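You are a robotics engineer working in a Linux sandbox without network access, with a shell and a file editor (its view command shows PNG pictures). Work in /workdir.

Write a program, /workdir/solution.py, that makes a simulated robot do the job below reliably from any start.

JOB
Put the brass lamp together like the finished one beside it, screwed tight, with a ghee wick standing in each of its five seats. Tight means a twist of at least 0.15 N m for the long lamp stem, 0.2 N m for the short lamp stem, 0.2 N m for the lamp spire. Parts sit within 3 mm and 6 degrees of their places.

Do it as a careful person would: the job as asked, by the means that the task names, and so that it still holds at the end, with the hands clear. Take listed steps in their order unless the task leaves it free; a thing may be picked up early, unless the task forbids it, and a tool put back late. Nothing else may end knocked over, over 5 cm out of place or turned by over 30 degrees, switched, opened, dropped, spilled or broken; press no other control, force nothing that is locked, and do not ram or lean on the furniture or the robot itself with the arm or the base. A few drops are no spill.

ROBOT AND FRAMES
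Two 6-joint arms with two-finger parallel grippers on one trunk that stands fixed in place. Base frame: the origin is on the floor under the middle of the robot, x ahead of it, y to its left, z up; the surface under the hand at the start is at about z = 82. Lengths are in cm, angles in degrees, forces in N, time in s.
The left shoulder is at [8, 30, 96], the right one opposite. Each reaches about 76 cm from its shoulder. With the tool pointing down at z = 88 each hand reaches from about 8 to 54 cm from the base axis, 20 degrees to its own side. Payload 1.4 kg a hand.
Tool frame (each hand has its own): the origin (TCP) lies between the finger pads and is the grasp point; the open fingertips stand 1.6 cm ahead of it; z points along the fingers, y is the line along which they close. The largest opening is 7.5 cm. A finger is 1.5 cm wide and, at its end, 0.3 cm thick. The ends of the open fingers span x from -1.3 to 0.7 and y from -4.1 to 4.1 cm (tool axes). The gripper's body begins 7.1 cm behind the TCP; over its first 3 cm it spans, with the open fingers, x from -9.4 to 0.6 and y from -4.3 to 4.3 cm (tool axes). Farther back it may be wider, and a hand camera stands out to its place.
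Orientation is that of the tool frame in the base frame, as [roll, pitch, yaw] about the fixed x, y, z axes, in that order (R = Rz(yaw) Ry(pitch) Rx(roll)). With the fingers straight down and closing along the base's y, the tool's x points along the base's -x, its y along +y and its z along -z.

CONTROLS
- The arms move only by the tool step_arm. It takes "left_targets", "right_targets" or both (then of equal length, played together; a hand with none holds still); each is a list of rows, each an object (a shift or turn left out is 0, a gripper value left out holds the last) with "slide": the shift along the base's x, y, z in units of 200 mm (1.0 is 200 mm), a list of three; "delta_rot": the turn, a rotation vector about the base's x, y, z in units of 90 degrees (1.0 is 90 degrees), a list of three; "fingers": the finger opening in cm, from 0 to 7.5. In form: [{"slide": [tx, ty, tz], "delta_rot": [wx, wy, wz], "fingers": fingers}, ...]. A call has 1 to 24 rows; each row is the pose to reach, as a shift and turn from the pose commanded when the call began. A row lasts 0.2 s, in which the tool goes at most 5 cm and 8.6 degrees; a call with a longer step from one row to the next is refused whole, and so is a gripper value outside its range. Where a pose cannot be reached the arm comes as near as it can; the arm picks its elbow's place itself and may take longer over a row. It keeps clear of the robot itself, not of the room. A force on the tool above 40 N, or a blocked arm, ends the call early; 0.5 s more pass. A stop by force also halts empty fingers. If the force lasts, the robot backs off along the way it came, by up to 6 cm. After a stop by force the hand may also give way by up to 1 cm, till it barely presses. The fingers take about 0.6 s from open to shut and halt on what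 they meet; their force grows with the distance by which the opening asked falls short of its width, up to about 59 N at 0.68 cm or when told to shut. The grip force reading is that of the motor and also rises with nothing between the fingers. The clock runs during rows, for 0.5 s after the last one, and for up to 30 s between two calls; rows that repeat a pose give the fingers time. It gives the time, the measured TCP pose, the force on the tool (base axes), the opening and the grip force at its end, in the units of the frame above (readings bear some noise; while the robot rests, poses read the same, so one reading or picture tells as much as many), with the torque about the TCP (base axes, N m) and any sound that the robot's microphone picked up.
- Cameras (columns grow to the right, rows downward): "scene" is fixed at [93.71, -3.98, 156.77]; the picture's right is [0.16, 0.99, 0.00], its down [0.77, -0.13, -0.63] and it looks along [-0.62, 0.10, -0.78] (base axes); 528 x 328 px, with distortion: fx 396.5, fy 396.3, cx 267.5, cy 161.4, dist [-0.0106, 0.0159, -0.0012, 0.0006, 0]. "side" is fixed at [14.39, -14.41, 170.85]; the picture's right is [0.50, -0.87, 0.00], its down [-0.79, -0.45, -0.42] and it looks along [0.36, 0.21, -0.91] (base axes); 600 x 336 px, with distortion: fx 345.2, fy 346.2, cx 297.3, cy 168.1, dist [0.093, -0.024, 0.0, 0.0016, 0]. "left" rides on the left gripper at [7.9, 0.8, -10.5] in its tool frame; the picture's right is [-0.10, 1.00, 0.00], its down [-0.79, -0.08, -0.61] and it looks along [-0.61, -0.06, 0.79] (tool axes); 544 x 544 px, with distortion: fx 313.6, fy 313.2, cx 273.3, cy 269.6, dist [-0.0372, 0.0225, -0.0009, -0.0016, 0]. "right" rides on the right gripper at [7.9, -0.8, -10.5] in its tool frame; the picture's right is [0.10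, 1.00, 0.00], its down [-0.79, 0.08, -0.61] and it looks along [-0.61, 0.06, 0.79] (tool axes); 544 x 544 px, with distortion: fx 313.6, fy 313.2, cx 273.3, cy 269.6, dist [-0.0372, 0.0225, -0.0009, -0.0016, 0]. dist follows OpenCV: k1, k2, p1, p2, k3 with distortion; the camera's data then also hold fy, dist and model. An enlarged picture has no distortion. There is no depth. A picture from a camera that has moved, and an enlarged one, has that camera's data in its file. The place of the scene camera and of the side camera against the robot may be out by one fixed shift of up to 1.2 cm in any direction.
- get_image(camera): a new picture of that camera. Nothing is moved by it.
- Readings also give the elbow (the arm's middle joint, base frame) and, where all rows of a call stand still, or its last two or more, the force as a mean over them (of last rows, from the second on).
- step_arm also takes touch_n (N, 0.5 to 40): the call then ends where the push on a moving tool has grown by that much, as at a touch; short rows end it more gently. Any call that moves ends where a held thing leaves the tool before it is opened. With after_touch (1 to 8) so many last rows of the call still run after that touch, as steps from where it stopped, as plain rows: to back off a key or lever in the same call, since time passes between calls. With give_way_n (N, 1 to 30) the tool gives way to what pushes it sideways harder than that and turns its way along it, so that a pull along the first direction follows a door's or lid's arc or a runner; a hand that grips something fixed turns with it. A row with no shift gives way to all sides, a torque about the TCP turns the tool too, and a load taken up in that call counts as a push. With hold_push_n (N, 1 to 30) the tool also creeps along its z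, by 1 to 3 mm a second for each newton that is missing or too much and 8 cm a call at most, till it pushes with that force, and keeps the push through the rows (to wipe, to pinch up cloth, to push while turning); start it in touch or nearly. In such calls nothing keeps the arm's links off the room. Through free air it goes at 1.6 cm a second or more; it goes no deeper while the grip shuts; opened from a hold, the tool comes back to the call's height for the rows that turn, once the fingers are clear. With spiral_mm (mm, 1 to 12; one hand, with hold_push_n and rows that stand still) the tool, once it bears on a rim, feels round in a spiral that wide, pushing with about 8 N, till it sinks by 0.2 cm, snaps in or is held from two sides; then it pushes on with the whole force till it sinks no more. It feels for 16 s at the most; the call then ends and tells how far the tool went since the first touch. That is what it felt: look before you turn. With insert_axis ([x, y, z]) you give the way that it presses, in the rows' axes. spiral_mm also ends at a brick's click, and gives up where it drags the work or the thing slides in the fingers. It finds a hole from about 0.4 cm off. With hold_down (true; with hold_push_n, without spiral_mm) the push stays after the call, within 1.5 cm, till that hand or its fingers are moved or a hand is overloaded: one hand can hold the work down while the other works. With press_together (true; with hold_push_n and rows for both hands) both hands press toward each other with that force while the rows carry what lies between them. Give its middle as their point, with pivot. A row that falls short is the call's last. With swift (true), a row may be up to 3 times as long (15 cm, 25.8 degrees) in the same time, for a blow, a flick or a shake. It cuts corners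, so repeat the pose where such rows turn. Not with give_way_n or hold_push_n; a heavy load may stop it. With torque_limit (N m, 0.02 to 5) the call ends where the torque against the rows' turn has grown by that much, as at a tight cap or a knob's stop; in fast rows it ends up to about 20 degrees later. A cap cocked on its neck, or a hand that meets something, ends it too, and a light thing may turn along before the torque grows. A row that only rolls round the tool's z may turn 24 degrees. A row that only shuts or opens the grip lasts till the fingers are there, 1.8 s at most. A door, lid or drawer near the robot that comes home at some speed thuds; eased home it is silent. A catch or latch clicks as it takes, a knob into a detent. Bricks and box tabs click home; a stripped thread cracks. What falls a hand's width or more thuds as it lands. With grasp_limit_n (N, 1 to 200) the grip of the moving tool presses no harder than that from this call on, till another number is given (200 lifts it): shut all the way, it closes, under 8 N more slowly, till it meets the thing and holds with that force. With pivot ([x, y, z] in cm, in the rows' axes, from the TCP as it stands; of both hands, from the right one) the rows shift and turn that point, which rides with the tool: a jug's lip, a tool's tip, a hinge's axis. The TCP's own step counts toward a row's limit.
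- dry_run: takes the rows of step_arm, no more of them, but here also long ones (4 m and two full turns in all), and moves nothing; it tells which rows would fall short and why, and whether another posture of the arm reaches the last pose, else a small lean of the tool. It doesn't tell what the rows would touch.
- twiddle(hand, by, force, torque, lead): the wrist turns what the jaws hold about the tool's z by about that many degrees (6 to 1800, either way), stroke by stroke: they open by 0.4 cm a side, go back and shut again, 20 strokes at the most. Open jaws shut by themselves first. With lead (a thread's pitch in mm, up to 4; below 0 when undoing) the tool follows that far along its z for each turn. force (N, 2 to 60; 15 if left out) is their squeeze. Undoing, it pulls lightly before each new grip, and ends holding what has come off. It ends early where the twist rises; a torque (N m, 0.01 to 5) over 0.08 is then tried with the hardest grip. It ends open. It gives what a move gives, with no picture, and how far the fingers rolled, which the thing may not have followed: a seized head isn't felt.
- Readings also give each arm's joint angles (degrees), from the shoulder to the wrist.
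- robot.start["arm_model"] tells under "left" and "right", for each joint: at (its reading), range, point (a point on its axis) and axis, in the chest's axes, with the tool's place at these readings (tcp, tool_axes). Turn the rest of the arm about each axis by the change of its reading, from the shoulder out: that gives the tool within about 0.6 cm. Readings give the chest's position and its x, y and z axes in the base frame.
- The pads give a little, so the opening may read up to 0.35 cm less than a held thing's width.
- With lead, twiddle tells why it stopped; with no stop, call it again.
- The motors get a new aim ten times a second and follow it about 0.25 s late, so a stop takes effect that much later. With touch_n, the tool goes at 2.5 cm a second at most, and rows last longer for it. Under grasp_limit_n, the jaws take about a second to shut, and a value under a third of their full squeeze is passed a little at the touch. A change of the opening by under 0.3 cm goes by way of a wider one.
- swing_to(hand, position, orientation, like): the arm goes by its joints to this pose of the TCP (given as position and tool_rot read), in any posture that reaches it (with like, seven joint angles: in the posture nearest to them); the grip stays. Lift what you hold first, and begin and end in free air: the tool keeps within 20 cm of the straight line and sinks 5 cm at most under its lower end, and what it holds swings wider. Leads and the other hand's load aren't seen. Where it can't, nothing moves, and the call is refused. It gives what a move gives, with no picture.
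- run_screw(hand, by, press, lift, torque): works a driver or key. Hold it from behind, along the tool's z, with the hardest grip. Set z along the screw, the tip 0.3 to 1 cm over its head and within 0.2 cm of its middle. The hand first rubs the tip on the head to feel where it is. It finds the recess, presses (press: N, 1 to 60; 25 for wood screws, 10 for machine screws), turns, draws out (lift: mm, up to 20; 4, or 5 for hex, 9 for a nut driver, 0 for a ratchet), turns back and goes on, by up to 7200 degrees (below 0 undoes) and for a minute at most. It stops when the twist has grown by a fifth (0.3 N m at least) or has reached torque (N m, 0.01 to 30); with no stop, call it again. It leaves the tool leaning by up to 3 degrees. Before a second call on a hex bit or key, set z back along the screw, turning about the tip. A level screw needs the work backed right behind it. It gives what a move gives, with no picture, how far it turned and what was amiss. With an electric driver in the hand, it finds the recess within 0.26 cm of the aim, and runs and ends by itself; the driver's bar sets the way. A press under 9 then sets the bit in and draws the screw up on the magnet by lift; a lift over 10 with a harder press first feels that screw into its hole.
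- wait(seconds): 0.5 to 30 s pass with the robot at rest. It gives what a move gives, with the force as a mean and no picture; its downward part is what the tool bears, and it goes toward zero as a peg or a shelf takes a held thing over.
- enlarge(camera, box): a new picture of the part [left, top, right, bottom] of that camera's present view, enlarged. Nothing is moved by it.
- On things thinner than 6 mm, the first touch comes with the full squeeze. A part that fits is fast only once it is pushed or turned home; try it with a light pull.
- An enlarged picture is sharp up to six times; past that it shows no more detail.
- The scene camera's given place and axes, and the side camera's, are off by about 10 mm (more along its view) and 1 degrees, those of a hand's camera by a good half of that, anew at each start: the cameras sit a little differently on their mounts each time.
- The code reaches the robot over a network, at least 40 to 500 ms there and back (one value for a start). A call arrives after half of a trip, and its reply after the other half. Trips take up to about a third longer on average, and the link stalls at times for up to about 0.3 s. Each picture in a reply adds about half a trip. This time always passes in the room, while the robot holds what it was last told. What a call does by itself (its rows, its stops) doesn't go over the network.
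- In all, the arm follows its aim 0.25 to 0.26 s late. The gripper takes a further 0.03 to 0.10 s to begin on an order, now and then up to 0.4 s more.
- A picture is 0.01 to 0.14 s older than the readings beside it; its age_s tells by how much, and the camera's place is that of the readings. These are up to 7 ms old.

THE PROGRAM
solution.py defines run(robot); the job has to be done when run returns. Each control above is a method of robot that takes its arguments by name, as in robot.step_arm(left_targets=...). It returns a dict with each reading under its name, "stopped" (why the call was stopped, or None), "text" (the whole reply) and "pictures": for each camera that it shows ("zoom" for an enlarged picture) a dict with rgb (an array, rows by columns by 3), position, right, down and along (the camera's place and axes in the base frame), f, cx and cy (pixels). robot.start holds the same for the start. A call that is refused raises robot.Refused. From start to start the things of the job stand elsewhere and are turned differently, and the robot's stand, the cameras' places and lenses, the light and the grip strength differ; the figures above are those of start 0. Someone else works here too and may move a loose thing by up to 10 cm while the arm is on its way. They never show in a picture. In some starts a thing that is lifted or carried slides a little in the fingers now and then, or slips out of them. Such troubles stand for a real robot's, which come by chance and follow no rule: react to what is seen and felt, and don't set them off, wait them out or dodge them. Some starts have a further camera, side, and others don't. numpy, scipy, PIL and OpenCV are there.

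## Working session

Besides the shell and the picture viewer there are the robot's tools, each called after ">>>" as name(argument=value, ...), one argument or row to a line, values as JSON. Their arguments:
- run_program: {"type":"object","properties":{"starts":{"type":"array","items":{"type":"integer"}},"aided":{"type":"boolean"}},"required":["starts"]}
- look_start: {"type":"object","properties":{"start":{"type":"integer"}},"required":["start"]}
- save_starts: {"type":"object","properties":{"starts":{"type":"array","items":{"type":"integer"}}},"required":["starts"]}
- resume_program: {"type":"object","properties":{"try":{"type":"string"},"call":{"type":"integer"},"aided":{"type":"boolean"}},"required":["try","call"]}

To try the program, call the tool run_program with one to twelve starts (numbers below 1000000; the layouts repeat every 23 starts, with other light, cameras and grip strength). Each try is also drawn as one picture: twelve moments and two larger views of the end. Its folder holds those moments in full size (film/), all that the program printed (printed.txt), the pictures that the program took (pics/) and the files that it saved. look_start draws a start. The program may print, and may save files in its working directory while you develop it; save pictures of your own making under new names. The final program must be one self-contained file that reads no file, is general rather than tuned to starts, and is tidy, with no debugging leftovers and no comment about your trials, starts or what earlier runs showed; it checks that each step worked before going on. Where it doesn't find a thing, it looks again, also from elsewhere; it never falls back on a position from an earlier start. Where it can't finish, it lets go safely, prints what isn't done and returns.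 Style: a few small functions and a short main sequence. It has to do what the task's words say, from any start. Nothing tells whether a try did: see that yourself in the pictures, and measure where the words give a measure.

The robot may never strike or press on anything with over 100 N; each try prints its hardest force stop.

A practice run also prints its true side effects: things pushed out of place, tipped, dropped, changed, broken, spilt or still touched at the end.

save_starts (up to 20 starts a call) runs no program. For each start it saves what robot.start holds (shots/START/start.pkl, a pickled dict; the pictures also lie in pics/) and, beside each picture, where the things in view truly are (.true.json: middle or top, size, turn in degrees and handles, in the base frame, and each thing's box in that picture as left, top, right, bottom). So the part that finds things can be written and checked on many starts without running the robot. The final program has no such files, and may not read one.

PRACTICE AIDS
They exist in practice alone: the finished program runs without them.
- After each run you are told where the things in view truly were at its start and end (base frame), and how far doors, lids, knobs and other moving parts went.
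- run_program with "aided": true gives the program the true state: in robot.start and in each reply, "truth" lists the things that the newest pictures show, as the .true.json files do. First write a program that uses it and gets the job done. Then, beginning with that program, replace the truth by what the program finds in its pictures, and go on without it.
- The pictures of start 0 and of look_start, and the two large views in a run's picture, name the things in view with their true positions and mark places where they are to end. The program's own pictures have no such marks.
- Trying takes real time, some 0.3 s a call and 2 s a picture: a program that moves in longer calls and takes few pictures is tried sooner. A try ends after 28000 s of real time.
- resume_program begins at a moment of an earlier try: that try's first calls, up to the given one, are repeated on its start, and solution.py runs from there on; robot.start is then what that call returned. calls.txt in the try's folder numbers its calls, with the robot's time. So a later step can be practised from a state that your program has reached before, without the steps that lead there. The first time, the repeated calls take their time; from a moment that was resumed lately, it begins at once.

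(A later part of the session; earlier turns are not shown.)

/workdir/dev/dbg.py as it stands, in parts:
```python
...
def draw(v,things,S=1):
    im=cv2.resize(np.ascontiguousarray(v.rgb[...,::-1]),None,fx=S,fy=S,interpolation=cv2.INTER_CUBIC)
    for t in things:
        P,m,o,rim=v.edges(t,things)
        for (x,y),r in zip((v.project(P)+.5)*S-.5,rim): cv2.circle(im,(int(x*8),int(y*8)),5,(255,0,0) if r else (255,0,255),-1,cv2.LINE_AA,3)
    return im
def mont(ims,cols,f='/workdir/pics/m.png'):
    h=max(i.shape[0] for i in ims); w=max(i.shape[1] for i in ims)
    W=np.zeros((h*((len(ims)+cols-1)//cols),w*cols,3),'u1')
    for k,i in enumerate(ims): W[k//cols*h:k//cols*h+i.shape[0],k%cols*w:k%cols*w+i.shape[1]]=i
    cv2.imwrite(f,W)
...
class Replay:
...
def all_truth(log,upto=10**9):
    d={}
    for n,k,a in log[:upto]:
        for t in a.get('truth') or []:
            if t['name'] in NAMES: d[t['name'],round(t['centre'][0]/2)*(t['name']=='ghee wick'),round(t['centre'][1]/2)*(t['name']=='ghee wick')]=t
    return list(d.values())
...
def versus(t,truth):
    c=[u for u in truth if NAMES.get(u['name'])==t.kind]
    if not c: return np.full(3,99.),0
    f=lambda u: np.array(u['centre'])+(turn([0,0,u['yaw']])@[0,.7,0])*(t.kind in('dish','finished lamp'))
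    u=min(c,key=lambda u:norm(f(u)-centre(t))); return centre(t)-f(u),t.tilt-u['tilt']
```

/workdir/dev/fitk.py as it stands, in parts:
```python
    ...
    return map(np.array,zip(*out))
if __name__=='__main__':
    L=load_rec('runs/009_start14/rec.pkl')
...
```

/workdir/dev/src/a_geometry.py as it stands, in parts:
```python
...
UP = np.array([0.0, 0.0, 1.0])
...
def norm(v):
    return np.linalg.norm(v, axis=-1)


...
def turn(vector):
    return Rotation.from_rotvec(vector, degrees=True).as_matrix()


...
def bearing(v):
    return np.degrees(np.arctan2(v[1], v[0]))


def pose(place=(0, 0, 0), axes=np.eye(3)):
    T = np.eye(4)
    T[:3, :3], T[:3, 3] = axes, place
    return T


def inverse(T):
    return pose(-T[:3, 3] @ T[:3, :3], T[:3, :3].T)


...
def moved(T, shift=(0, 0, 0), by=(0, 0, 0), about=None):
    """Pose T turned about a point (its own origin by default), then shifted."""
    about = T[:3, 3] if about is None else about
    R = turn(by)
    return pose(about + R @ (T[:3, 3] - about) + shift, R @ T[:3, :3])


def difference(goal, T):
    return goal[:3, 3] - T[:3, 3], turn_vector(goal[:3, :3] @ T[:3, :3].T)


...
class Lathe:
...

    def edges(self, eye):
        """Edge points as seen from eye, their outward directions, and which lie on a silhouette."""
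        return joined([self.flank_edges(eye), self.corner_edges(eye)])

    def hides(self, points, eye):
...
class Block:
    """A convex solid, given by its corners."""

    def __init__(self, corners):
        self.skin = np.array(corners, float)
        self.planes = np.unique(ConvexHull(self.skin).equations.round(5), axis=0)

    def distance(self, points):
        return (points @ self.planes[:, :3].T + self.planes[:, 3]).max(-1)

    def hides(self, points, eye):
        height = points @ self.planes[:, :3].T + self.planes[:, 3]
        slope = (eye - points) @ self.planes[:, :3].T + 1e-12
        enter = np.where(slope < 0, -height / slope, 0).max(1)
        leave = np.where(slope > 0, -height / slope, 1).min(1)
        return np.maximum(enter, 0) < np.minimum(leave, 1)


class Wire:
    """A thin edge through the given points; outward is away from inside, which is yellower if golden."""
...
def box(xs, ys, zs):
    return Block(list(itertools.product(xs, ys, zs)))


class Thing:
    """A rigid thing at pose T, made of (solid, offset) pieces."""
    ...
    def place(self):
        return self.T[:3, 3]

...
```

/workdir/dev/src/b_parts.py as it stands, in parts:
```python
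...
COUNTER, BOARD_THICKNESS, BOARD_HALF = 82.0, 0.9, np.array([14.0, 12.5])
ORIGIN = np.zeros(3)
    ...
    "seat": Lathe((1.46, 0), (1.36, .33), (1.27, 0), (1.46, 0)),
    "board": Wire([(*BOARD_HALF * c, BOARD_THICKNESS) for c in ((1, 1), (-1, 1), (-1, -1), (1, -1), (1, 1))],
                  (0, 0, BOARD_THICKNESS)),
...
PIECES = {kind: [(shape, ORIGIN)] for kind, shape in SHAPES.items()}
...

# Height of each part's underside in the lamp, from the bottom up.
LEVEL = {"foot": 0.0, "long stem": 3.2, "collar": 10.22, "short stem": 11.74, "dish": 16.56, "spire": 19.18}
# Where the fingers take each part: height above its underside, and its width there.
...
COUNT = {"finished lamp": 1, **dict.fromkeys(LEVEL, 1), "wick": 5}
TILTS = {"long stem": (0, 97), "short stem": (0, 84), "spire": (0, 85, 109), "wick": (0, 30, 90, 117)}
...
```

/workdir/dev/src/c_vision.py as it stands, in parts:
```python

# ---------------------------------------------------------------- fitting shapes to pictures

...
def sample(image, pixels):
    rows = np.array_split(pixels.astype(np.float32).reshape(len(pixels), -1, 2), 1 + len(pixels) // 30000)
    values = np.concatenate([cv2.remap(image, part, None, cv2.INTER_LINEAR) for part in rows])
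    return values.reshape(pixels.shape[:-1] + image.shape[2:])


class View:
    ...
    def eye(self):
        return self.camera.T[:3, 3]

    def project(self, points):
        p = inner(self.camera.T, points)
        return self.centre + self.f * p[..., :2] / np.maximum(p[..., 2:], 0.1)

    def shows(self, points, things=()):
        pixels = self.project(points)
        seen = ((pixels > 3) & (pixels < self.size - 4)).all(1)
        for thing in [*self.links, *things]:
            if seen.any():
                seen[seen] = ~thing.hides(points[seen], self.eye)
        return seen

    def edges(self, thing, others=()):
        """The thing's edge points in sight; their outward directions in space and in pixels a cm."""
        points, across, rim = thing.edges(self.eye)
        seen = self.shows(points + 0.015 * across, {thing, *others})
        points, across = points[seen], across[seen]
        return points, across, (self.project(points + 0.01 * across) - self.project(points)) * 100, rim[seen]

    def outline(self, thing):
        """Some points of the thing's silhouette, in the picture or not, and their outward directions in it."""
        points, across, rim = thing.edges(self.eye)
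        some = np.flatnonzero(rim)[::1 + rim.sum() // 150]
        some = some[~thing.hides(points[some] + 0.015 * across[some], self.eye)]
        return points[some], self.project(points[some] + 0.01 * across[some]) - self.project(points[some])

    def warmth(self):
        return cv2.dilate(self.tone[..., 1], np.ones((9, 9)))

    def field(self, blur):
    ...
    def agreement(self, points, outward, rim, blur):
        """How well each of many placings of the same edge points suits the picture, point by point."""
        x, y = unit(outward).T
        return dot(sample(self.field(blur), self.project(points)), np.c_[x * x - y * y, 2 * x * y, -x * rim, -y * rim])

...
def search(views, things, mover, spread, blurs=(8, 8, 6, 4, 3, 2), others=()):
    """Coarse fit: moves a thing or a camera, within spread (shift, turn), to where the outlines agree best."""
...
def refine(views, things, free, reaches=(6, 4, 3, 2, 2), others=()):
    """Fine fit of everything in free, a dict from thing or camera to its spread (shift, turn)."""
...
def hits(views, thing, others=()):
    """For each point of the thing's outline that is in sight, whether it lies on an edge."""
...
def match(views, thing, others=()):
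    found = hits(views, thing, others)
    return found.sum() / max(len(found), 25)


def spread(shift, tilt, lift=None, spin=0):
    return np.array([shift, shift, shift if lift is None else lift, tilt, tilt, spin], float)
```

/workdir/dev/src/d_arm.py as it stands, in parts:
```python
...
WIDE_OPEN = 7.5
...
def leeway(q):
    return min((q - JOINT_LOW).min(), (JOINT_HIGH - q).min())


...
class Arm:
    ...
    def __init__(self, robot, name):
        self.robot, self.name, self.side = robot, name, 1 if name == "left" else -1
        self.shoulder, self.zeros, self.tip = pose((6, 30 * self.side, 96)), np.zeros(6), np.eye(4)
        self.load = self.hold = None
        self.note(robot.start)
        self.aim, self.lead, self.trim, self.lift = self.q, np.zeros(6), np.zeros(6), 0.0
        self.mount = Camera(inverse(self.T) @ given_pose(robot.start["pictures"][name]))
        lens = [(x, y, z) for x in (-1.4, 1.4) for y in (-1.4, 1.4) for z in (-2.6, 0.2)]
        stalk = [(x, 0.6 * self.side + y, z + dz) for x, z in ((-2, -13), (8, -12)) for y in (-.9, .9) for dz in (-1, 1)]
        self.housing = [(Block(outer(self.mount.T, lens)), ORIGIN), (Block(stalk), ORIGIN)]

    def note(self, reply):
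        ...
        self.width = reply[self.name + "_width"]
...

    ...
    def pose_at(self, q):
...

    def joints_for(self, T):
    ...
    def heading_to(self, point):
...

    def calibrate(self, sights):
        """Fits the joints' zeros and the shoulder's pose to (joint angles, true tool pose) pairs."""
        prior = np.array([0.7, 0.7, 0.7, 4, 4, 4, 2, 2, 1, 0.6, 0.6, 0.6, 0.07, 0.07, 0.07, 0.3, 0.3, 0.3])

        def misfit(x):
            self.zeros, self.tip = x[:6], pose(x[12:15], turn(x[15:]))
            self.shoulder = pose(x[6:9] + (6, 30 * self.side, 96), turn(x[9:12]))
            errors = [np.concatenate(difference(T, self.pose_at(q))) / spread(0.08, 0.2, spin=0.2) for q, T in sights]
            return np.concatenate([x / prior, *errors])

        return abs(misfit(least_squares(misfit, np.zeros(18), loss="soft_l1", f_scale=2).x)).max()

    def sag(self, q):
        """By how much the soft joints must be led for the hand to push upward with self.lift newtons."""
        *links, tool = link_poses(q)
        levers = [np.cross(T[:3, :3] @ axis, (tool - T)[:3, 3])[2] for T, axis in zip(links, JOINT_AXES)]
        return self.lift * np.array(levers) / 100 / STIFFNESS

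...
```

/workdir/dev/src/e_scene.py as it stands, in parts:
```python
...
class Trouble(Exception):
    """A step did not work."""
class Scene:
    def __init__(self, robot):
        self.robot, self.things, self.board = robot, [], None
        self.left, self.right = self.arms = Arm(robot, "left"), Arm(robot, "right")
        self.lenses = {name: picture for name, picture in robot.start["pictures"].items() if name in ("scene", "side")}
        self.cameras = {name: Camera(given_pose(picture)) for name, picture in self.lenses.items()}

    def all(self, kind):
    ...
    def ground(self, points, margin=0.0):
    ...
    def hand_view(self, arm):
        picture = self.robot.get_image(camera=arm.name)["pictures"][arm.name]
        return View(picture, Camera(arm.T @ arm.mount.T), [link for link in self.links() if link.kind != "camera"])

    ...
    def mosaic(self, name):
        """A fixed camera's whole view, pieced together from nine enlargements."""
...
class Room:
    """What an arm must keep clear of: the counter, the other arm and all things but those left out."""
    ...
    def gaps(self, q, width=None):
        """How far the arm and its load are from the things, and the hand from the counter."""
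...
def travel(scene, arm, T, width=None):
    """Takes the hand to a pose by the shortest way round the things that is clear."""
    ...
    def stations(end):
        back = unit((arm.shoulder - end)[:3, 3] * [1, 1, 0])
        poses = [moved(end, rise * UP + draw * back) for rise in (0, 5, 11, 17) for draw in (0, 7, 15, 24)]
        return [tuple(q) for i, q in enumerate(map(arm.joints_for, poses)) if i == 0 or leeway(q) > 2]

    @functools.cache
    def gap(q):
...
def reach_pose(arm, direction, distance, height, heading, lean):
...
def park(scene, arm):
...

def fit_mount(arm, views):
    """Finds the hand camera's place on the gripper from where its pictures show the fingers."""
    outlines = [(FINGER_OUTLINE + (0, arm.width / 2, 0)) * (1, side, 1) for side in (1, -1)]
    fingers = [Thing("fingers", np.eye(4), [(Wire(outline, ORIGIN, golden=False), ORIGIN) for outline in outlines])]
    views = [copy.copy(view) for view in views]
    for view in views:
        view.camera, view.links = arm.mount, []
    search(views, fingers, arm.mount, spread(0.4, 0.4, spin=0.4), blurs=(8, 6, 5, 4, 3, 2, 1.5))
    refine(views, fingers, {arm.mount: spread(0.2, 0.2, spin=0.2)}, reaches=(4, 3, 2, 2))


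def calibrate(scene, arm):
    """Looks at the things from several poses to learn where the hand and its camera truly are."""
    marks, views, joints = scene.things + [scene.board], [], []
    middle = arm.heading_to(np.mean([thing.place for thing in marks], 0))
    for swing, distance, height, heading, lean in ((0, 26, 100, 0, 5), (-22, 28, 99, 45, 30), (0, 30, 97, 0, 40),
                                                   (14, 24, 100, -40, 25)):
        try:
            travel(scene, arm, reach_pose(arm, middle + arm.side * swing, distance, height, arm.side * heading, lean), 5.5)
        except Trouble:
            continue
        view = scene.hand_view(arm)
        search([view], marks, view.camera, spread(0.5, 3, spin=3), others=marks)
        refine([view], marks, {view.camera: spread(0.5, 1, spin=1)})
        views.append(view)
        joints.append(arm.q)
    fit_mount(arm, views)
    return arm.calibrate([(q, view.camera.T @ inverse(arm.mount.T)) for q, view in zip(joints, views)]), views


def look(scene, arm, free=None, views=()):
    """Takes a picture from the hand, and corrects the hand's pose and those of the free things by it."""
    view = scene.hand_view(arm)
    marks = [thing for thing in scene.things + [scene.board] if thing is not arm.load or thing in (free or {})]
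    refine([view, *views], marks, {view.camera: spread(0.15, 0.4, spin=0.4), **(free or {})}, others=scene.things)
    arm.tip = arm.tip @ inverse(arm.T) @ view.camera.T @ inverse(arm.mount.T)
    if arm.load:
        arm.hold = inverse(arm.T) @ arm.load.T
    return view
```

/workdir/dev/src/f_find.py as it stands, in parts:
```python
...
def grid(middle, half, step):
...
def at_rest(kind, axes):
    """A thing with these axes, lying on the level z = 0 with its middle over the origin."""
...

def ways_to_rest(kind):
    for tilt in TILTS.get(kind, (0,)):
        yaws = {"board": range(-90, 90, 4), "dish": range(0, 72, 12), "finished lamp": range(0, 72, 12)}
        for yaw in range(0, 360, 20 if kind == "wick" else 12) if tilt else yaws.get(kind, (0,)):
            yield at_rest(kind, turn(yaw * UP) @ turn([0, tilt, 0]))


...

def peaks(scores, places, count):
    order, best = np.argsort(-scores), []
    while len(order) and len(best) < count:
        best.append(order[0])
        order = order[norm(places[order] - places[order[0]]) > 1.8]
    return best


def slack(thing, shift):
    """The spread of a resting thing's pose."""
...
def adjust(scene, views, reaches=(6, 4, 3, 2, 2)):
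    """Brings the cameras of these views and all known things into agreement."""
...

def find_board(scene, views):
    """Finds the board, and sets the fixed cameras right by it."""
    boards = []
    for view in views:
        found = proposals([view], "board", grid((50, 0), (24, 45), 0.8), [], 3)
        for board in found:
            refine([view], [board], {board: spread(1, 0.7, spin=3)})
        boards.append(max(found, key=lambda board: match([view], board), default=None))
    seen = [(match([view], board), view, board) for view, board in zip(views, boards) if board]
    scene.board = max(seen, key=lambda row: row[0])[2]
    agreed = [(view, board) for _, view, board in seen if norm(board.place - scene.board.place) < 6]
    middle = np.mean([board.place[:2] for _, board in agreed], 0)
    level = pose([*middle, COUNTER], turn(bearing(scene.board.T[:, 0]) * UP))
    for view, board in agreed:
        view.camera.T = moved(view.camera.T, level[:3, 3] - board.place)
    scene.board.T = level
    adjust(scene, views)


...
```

View /workdir/pics/m.png

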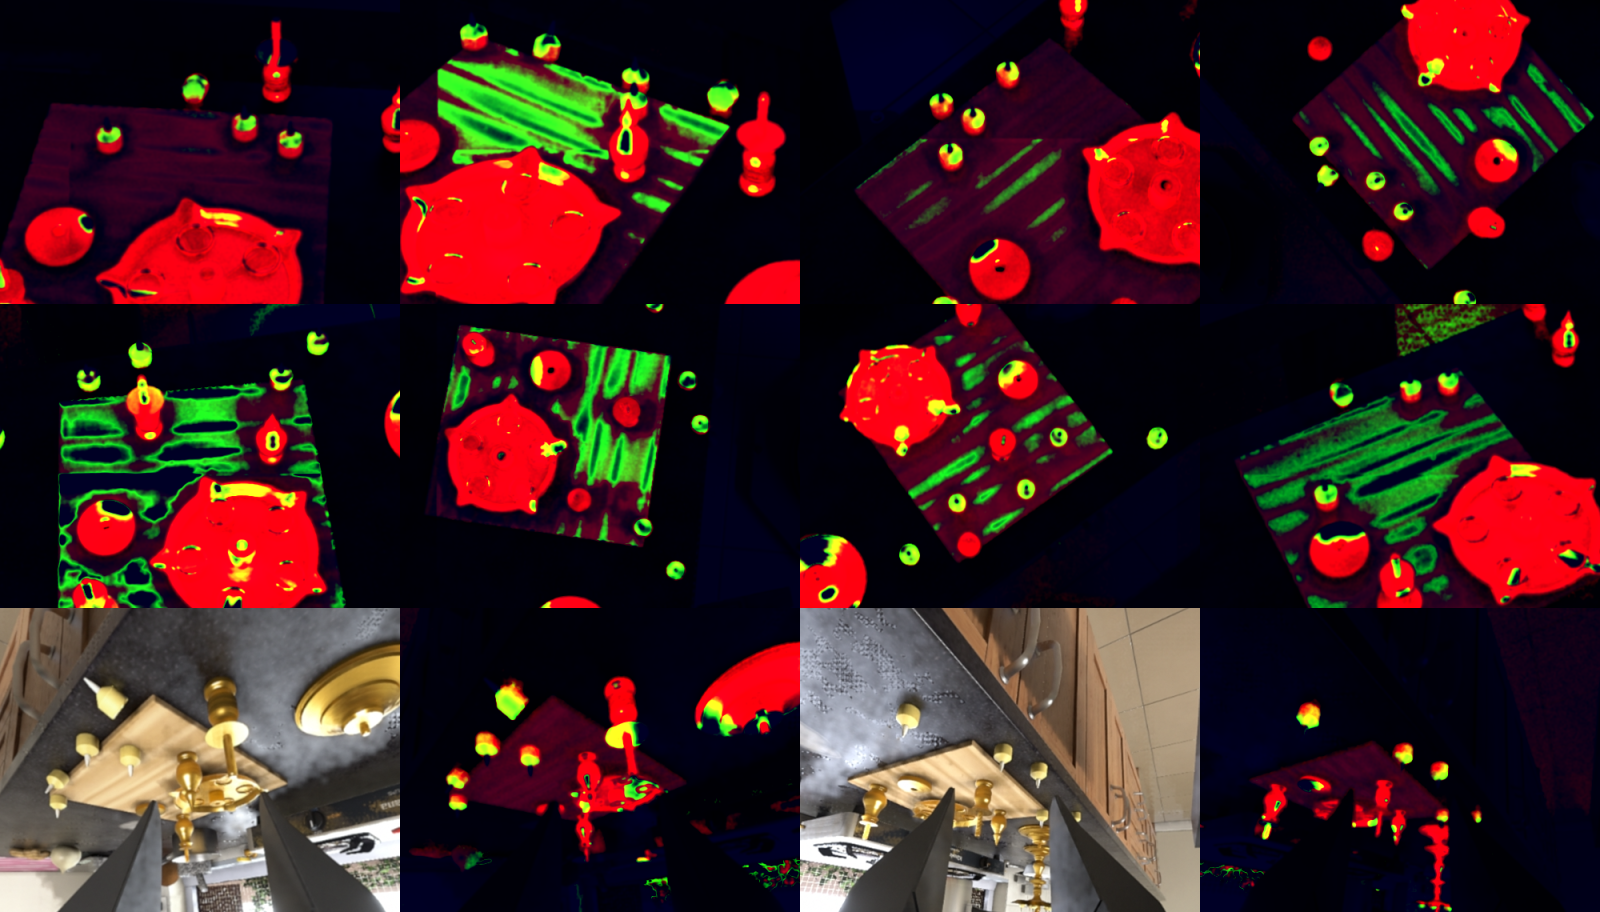

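```bash
cd /workdir/dev; python3 - <<'E'
p='src/a_geometry.py'; s=open(p).read()
s=s.replace('''    def distance(self, points):''','''    def edges(self, eye):
        return np.zeros((0, 3)), np.zeros((0, 3)), np.zeros(0, bool)

    def distance(self, points):''')
s=s.replace('"""A convex solid, given by its corners."""','"""A convex solid, given by its corners; its edges are not looked for."""')
open(p,'w').write(s)
p='src/b_parts.py'; s=open(p).read()
i=s.index('    "board": Wire');j=s.index('}\nPIECES')
s=s[:i]+s[j:]
s=s.replace('''
# Height of each''','''CORNERS = BOARD_HALF * [(1, 1), (-1, 1), (-1, -1), (1, -1), (1, 1)]
PIECES["board"] = [(Wire(np.c_[CORNERS, [z] * 5], BOARD_THICKNESS / 2 * UP), ORIGIN) for z in (0, BOARD_THICKNESS)]
PIECES["board"] += [(box(*CORNERS[::2].T, (0, BOARD_THICKNESS)), ORIGIN)]

# Height of each''',1)
open(p,'w').write(s)
p='src/c_vision.py'; s=open(p).read()
s=s.replace('''    def warmth(self):
        return cv2.dilate(self.tone[..., 1], np.ones((9, 9)))
''','''    def is_golden(self, points):
        return sample(cv2.dilate(self.gold, np.ones((9, 9))), self.project(points)) > 0.5
''')
open(p,'w').write(s)
p='src/d_arm.py'; s=open(p).read()
s=s.replace("self.shoulder, self.zeros, self.tip = pose((6, 30 * self.side, 96)), np.zeros(6), np.eye(4)","self.shoulder, self.zeros, self.tip = pose((6, 30 * self.side, 96)), np.zeros(6), np.eye(4)")
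i=s.index("        prior = np.array([0.7");j=s.index("    def sag(")
s=s[:i]+'''        prior = np.array([0.7, 0.7, 0.7, 4, 4, 4, 2.5, 2.5, 1, 0.6, 0.6, 1.2])

        def misfit(x):
            self.zeros, self.shoulder = x[:6], pose(x[6:9] + (6, 30 * self.side, 96), turn(x[9:]))
            errors = [np.concatenate(difference(T, self.pose_at(q))) / spread(0.1, 0.2, spin=0.2) for q, T in sights]
            return np.concatenate([x / prior, *errors])

        return abs(misfit(least_squares(misfit, np.zeros(12), loss="soft_l1", f_scale=2).x)).max()

'''+s[j:]
open(p,'w').write(s)
p='src/e_scene.py'; s=open(p).read()
i=s.index('def fit_mount(');j=s.index('def calibrate(');k=s.index('def look(')
fit_mount=s[i:j]; s=s[:i]+s[k:]
s=s.replace('''        picture = self.robot.get_image(camera=arm.name)["pictures"][arm.name]
''','''        picture, arm.tip = self.robot.get_image(camera=arm.name)["pictures"][arm.name], np.eye(4)
''')
s=s.replace("self.robot, self.things, self.board = robot, [], None",'self.robot, self.things, self.board = robot, [], Thing("board", pose())')
s=s.replace('''        poses = [moved(end, rise * UP + draw * back) for rise in (0, 5, 11, 17) for draw in (0, 7, 15, 24)]
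        return [tuple(q) for i, q in enumerate(map(arm.joints_for, poses)) if i == 0 or leeway(q) > 2]
''','''        shifts = list(itertools.product((0, 5, 11, 17), (0, 8, 16, 24), (0, -9, 9))) @ np.array([UP, back, np.cross(UP, back)])
        own, *more = (arm.joints_for(moved(end, shift)) for shift in shifts)
        return [tuple(own)] + [tuple(q) for q in more if leeway(q) > 2 and gap(tuple(q)) > 1.8]
''')
open(p,'w').write(s)
p='src/f_find.py'; s=open(p).read()
i=s.index('def ways_to_rest(');j=s.index('def peaks(');k=s.index('def find_board(')
s=s[:i]+'''def ways_to_rest(kind, tilt):
    yaws = {"board": range(-90, 90, 3), "dish": range(0, 72, 12), "finished lamp": range(0, 72, 12)}.get(kind, [0])
    return [at_rest(kind, turn(yaw * UP) @ turn([0, tilt, 0]))
            for yaw in (range(0, 360, 24 if kind == "wick" else 12) if tilt else yaws)]


def proposals(views, shapes, places, shown, count, blur=2.5):
    """Tries the shapes at all the places, in the views that show each place, and gives the best few."""
    found, cells = [], places[:, :2] // 12
    for cell, shape in itertools.product(np.unique(cells, axis=0), shapes):
        some = (cells == cell).all(1)
        spots, middle, total = places[some], places[some].mean(0), 0
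        for view, sees in zip(views, shown[:, some]):
            if sees.any():
                points, outward = view.outline(Thing(shape.kind, pose(middle) @ shape.T))
                total = total + sees * view.agreement(points + (spots - middle)[:, None], outward, True, blur).mean(1)
        scores = total / (shown[:, some].sum(0) + 0.3)
        found += [(scores[i], spots[i], shape) for i in peaks(scores, spots, count)]
    best = peaks(*(np.array([row[k] for row in found]) for k in range(2)), count)
    return [Thing(found[i][2].kind, pose(found[i][1]) @ found[i][2].T) for i in best]


'''+s[j:k]+'''def evidence(views, thing, others=()):
    """How strongly the pictures speak for the thing; standing upright is taken to be likelier."""
    return (hits(views, thing, others) - (0.4 if thing.tilt < 8 else 0.5)).sum()


def find_board(scene, view):
    places = grid((50, 0), (24, 45), 0.8)
    places = places[view.shows(places) & (sample(cv2.blur(view.tone[..., 1], (99, 99)), view.project(places)) > 25)]
    boards = proposals([view], ways_to_rest("board", 0), places, np.ones((1, len(places))), 3, blur=5)
    boards += [Thing("board", moved(board.T, by=90 * UP)) for board in boards]
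    for board in boards:
        search([view], [board], board, spread(0.8, 0.5, spin=1.5), blurs=(6, 4, 2))
    if not boards:
        raise Trouble("the board was not found")
    scene.board = max(boards, key=lambda board: evidence([view], board))
    level = pose([*scene.board.place[:2], COUNTER], turn(bearing(scene.board.T[:, 0]) * UP))
    view.camera.T, scene.board.T = level @ inverse(scene.board.T) @ view.camera.T, level


def overlaps(thing, others):
    skin = thing.skin()
    hull = Block(skin)
    return any((hull.distance(other.skin()) < -0.15).any() or np.median(Block(low).distance(skin)) < 0
               for other in others for low in [other.skin()[other.skin()[:, 2] < other.place[2] + 10]]
               if norm(other.place - thing.place) < 20)


def find_kinds(scene, views, kinds, places):
    """Adds the missing things of these kinds, the most telling outlines first."""
    kinds = [kind for kind in kinds if len(scene.all(kind)) < COUNT[kind]]
    if not kinds:
        return
    golden = np.array([view.is_golden(places + UP) for view in views])
    places, golden = places[golden.any(0)], golden[:, golden.any(0)]
    shown = np.array([view.shows(places + 0.5 * UP, scene.things) for view in views])
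    likely = (golden & shown).sum(0) > 0.6 * shown.sum(0)
    found = [thing for kind in kinds for tilt in TILTS.get(kind, [0])
             for thing in proposals(views, ways_to_rest(kind, tilt), places[likely], shown[:, likely], 2 + COUNT[kind])]
    for thing in found:
        search(views, [thing], thing, slack(thing, 0.3), blurs=(2.5, 1.5), others=scene.things)
        refine(views, [thing], {thing: slack(thing, 0.3)}, (3, 2, 2), scene.things)
    while found := [thing for thing in found if len(scene.all(thing.kind)) < COUNT[thing.kind]
                    and not overlaps(thing, scene.things) and match(views, thing, scene.things) > 0.52]:
        found.sort(key=lambda thing: evidence(views, thing, scene.things))
        scene.things.append(found.pop())
    adjust(scene, views)


def missing(scene):
    return [kind for kind, count in COUNT.items() if len(scene.all(kind)) < count]


def find_missing(scene, views):
    places = grid((50, 10), (30, 56), 0.4)
    places[:, 2] = scene.ground(places)
    for kinds in (("finished lamp", "dish", "foot", "collar"), ("long stem", "short stem", "spire"), ("wick",)):
        find_kinds(scene, views, kinds, places)


def locate(scene, view, error):
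    """Finds a camera's true pose from the known things in its picture; tells whether that worked."""
    marks, given = scene.things + [scene.board], view.camera.T
    search([view], marks, view.camera, error, blurs=(12, 8, 8, 6, 4, 3, 2), others=marks)
    refine([view], marks, {view.camera: spread(0.7, 1, spin=1)})
    found = np.concatenate([hits([view], mark, marks) for mark in marks])
    if found.sum() < 0.35 * len(found) + 30:
        view.camera.T = given
    return view.camera.T is not given


'''+fit_mount+'''def look_around(scene, arm):
    """Pictures of the things from several poses of the hand; they also tell where hand and camera truly are."""
    middle, views, joints = np.mean([thing.place for thing in scene.things + [scene.board]], 0), [], []
    out = np.clip(norm((middle - arm.shoulder[:3, 3])[:2]) - 20, 26, 40)
    for swing, distance, height, heading, lean in ((0, out, 98, 0, 42), (-22, out - 2, 99, 45, 30), (0, 28, 100, 0, 10),
                                                   (14, out - 4, 100, -40, 28)):
        T = reach_pose(arm, arm.heading_to(middle) + arm.side * swing, distance, height, arm.side * heading, lean)
        if min(Room(scene, arm).gaps(arm.joints_for(T))) > 4:
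            travel(scene, arm, T, WIDE_OPEN)
            if locate(scene, view := scene.hand_view(arm), spread(1, 3, spin=3)):
                views, joints = views + [view], joints + [arm.q]
                arm.calibrate(joints, views)
    park(scene, arm)
    return joints, views


def survey(scene):
    """Finds the board and all the things, and calibrates the cameras and the arms on them."""
    views = [scene.mosaic("scene")]
    find_board(scene, views[0])
    find_missing(scene, views)
    if "side" in scene.cameras and locate(scene, view := scene.mosaic("side"), spread(1.5, 1.2, spin=1.2)):
        views.append(view)
    tours = {arm: look_around(scene, arm) for arm in scene.arms}
    views += [view for _, seen in tours.values() for view in seen]
    adjust(scene, views)
    scene.things = [thing for thing in scene.things if thing.kind != "wick" and match(views, thing, scene.things) > 0.55]
    find_missing(scene, views)
    for arm, (joints, seen) in tours.items():
        fit_mount(arm, seen)
        arm.calibrate(joints, seen)
    return views
'''
open(p,'w').write(s)
p='src/d_arm.py'; s=open(p).read()
s=s.replace('''    def calibrate(self, sights):
        """Fits the joints' zeros and the shoulder's pose to (joint angles, true tool pose) pairs."""
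''','''    def calibrate(self, joints, views):
        """Fits the joints' zeros and the shoulder's pose to the hand's views taken at these joint angles."""
        sights = [(q, view.camera.T @ inverse(self.mount.T)) for q, view in zip(joints, views)]
''')
open(p,'w').write(s)
E
cat > t7.py <<'E'
import sys; sys.path.insert(0,'/workdir')
from solution import *
import solution as S_
from multiprocessing import Pool
def rep(sc,vs,truth):
    off=versus(sc.board,truth)[0]*[1,1,0]
    o=f'n={len(sc.things)} '
    for t in sc.things:
        e,dt=versus(t,truth); e=norm(e-off); o+=f'{t.kind[:2]}{100*match(vs,t,sc.things):.0f}'+(f'(BAD {e:.1f} {dt:.0f})' if e>.5+.02*norm(t.place-sc.board.place) or abs(dt)>12 else '')+' '
    return o
def one(a):
    s,only=a; cv2.setNumThreads(1)
    r=Replay(f'013_start{s}'); truth=all_truth(r.log)
    if only: r.start['pictures'].pop('side')
    sc=Scene(r); t0=time.time(); o=[]
    r.i=[n for n,k,a in r.log].index('enlarge')-1
    for a in sc.arms: a.note(r.log[r.i][2])
    def la(scene,arm):
        J,V=[],[]
        if arm.name=='left': o.append(f'first {len(scene.things)} bad {sum(norm(versus(t,truth)[0]-versus(sc.board,truth)[0])>2.2 for t in scene.things)}')
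        for i,(n,k,a) in enumerate(r.log):
            if k.get('camera')==arm.name:
                r.i=i-1
                for b in sc.arms: b.note(r.log[i-1][2])
                if locate(scene,v:=scene.hand_view(arm),spread(1,3,spin=3)): V.append(v); J.append(arm.q); arm.calibrate(J,V)
        arm.JV=J,V
        return J,V
    S_.look_around=la
    vs=survey(sc)
    mont([cv2.resize(draw(v,sc.things+[sc.board]),(544,544)) for v in vs[-8:]],4,f'/workdir/pics/f_{s}_{only}.png')
    return f'{s} {only} t {time.time()-t0:.0f} {o[0]} views {len(vs)} cal '+' '.join('%.1f'%a.calibrate(*a.JV) for a in sc.arms)+' '+rep(sc,vs,truth)
if __name__=='__main__':
    S=[int(x) for x in sys.argv[1:]] or [24,26,27,29,32,35,39,40,42,44,45]
    for o in Pool(2).imap(one,[(s,k) for s in S for k in(0,1)]): print(o,flush=True)
E
./build.sh dbg.py; export OMP_NUM_THREADS=1 OPENBLAS_NUM_THREADS=1; timeout 570 python3 t7.py 24 27 40 42 39 2>&1 | tail -24
```

```text
24 0 t 38 first 12 bad 0 views 10 cal 2.0 1.2 n=12 di57 fi55 fo64 co89 lo92 sh78 sp71 wi87 wi69 wi71 wi63 wi60(BAD 1.3 3) 
24 1 t 47 first 12 bad 0 views 9 cal 2.0 1.2 n=11 fo64 co91 lo92 sh79 sp72 di54 wi86 wi69 wi68 wi60 wi55(BAD 1.4 -90) 
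27 0 t 43 first 11 bad 2 views 10 cal 1.8 1.9 n=10 di56 fo59 co92 lo88 sh72 sp81 wi88 wi80 wi86(BAD 6.5 31) wi68 
27 1 t 43 first 11 bad 2 views 9 cal 1.8 1.9 n=11 fo58 co91 lo89 sh72 sp82 di55 wi87 wi84(BAD 7.7 118) wi85(BAD 6.5 31) wi81 wi66 
40 0 t 54 first 11 bad 1 views 9 cal 2.3 1.2 n=12 di58 fo66 co86 sh82 sp72 fi57 lo74 wi93 wi89 wi70 wi62 wi53 
40 1 t 48 first 11 bad 1 views 8 cal 2.1 1.2 n=10 di57 fo65 co85 sh82 sp73 lo74 wi88 wi89 wi67 wi60 
42 0 t 37 first 12 bad 0 views 9 cal 1.1 1.1 n=12 fi69 di59 fo66 co74 lo75 sh84 sp81 wi95 wi89 wi85 wi92 wi72 
42 1 t 33 first 12 bad 0 views 8 cal 1.1 1.0 n=12 fi68 di58 fo63 co71 lo74 sh83 sp82 wi97 wi92 wi84 wi92 wi69 
39 0 t 41 first 12 bad 0 views 10 cal 1.0 2.1 n=12 fi57 di61 fo66 co84 sh81 lo82 sp76 wi79 wi87 wi66 wi66 wi64 
39 1 t 45 first 12 bad 0 views 9 cal 1.0 2.0 n=11 di60 fo67 co81 sh80 lo83 sp77 wi78 wi84 wi64 wi64 wi60 
```

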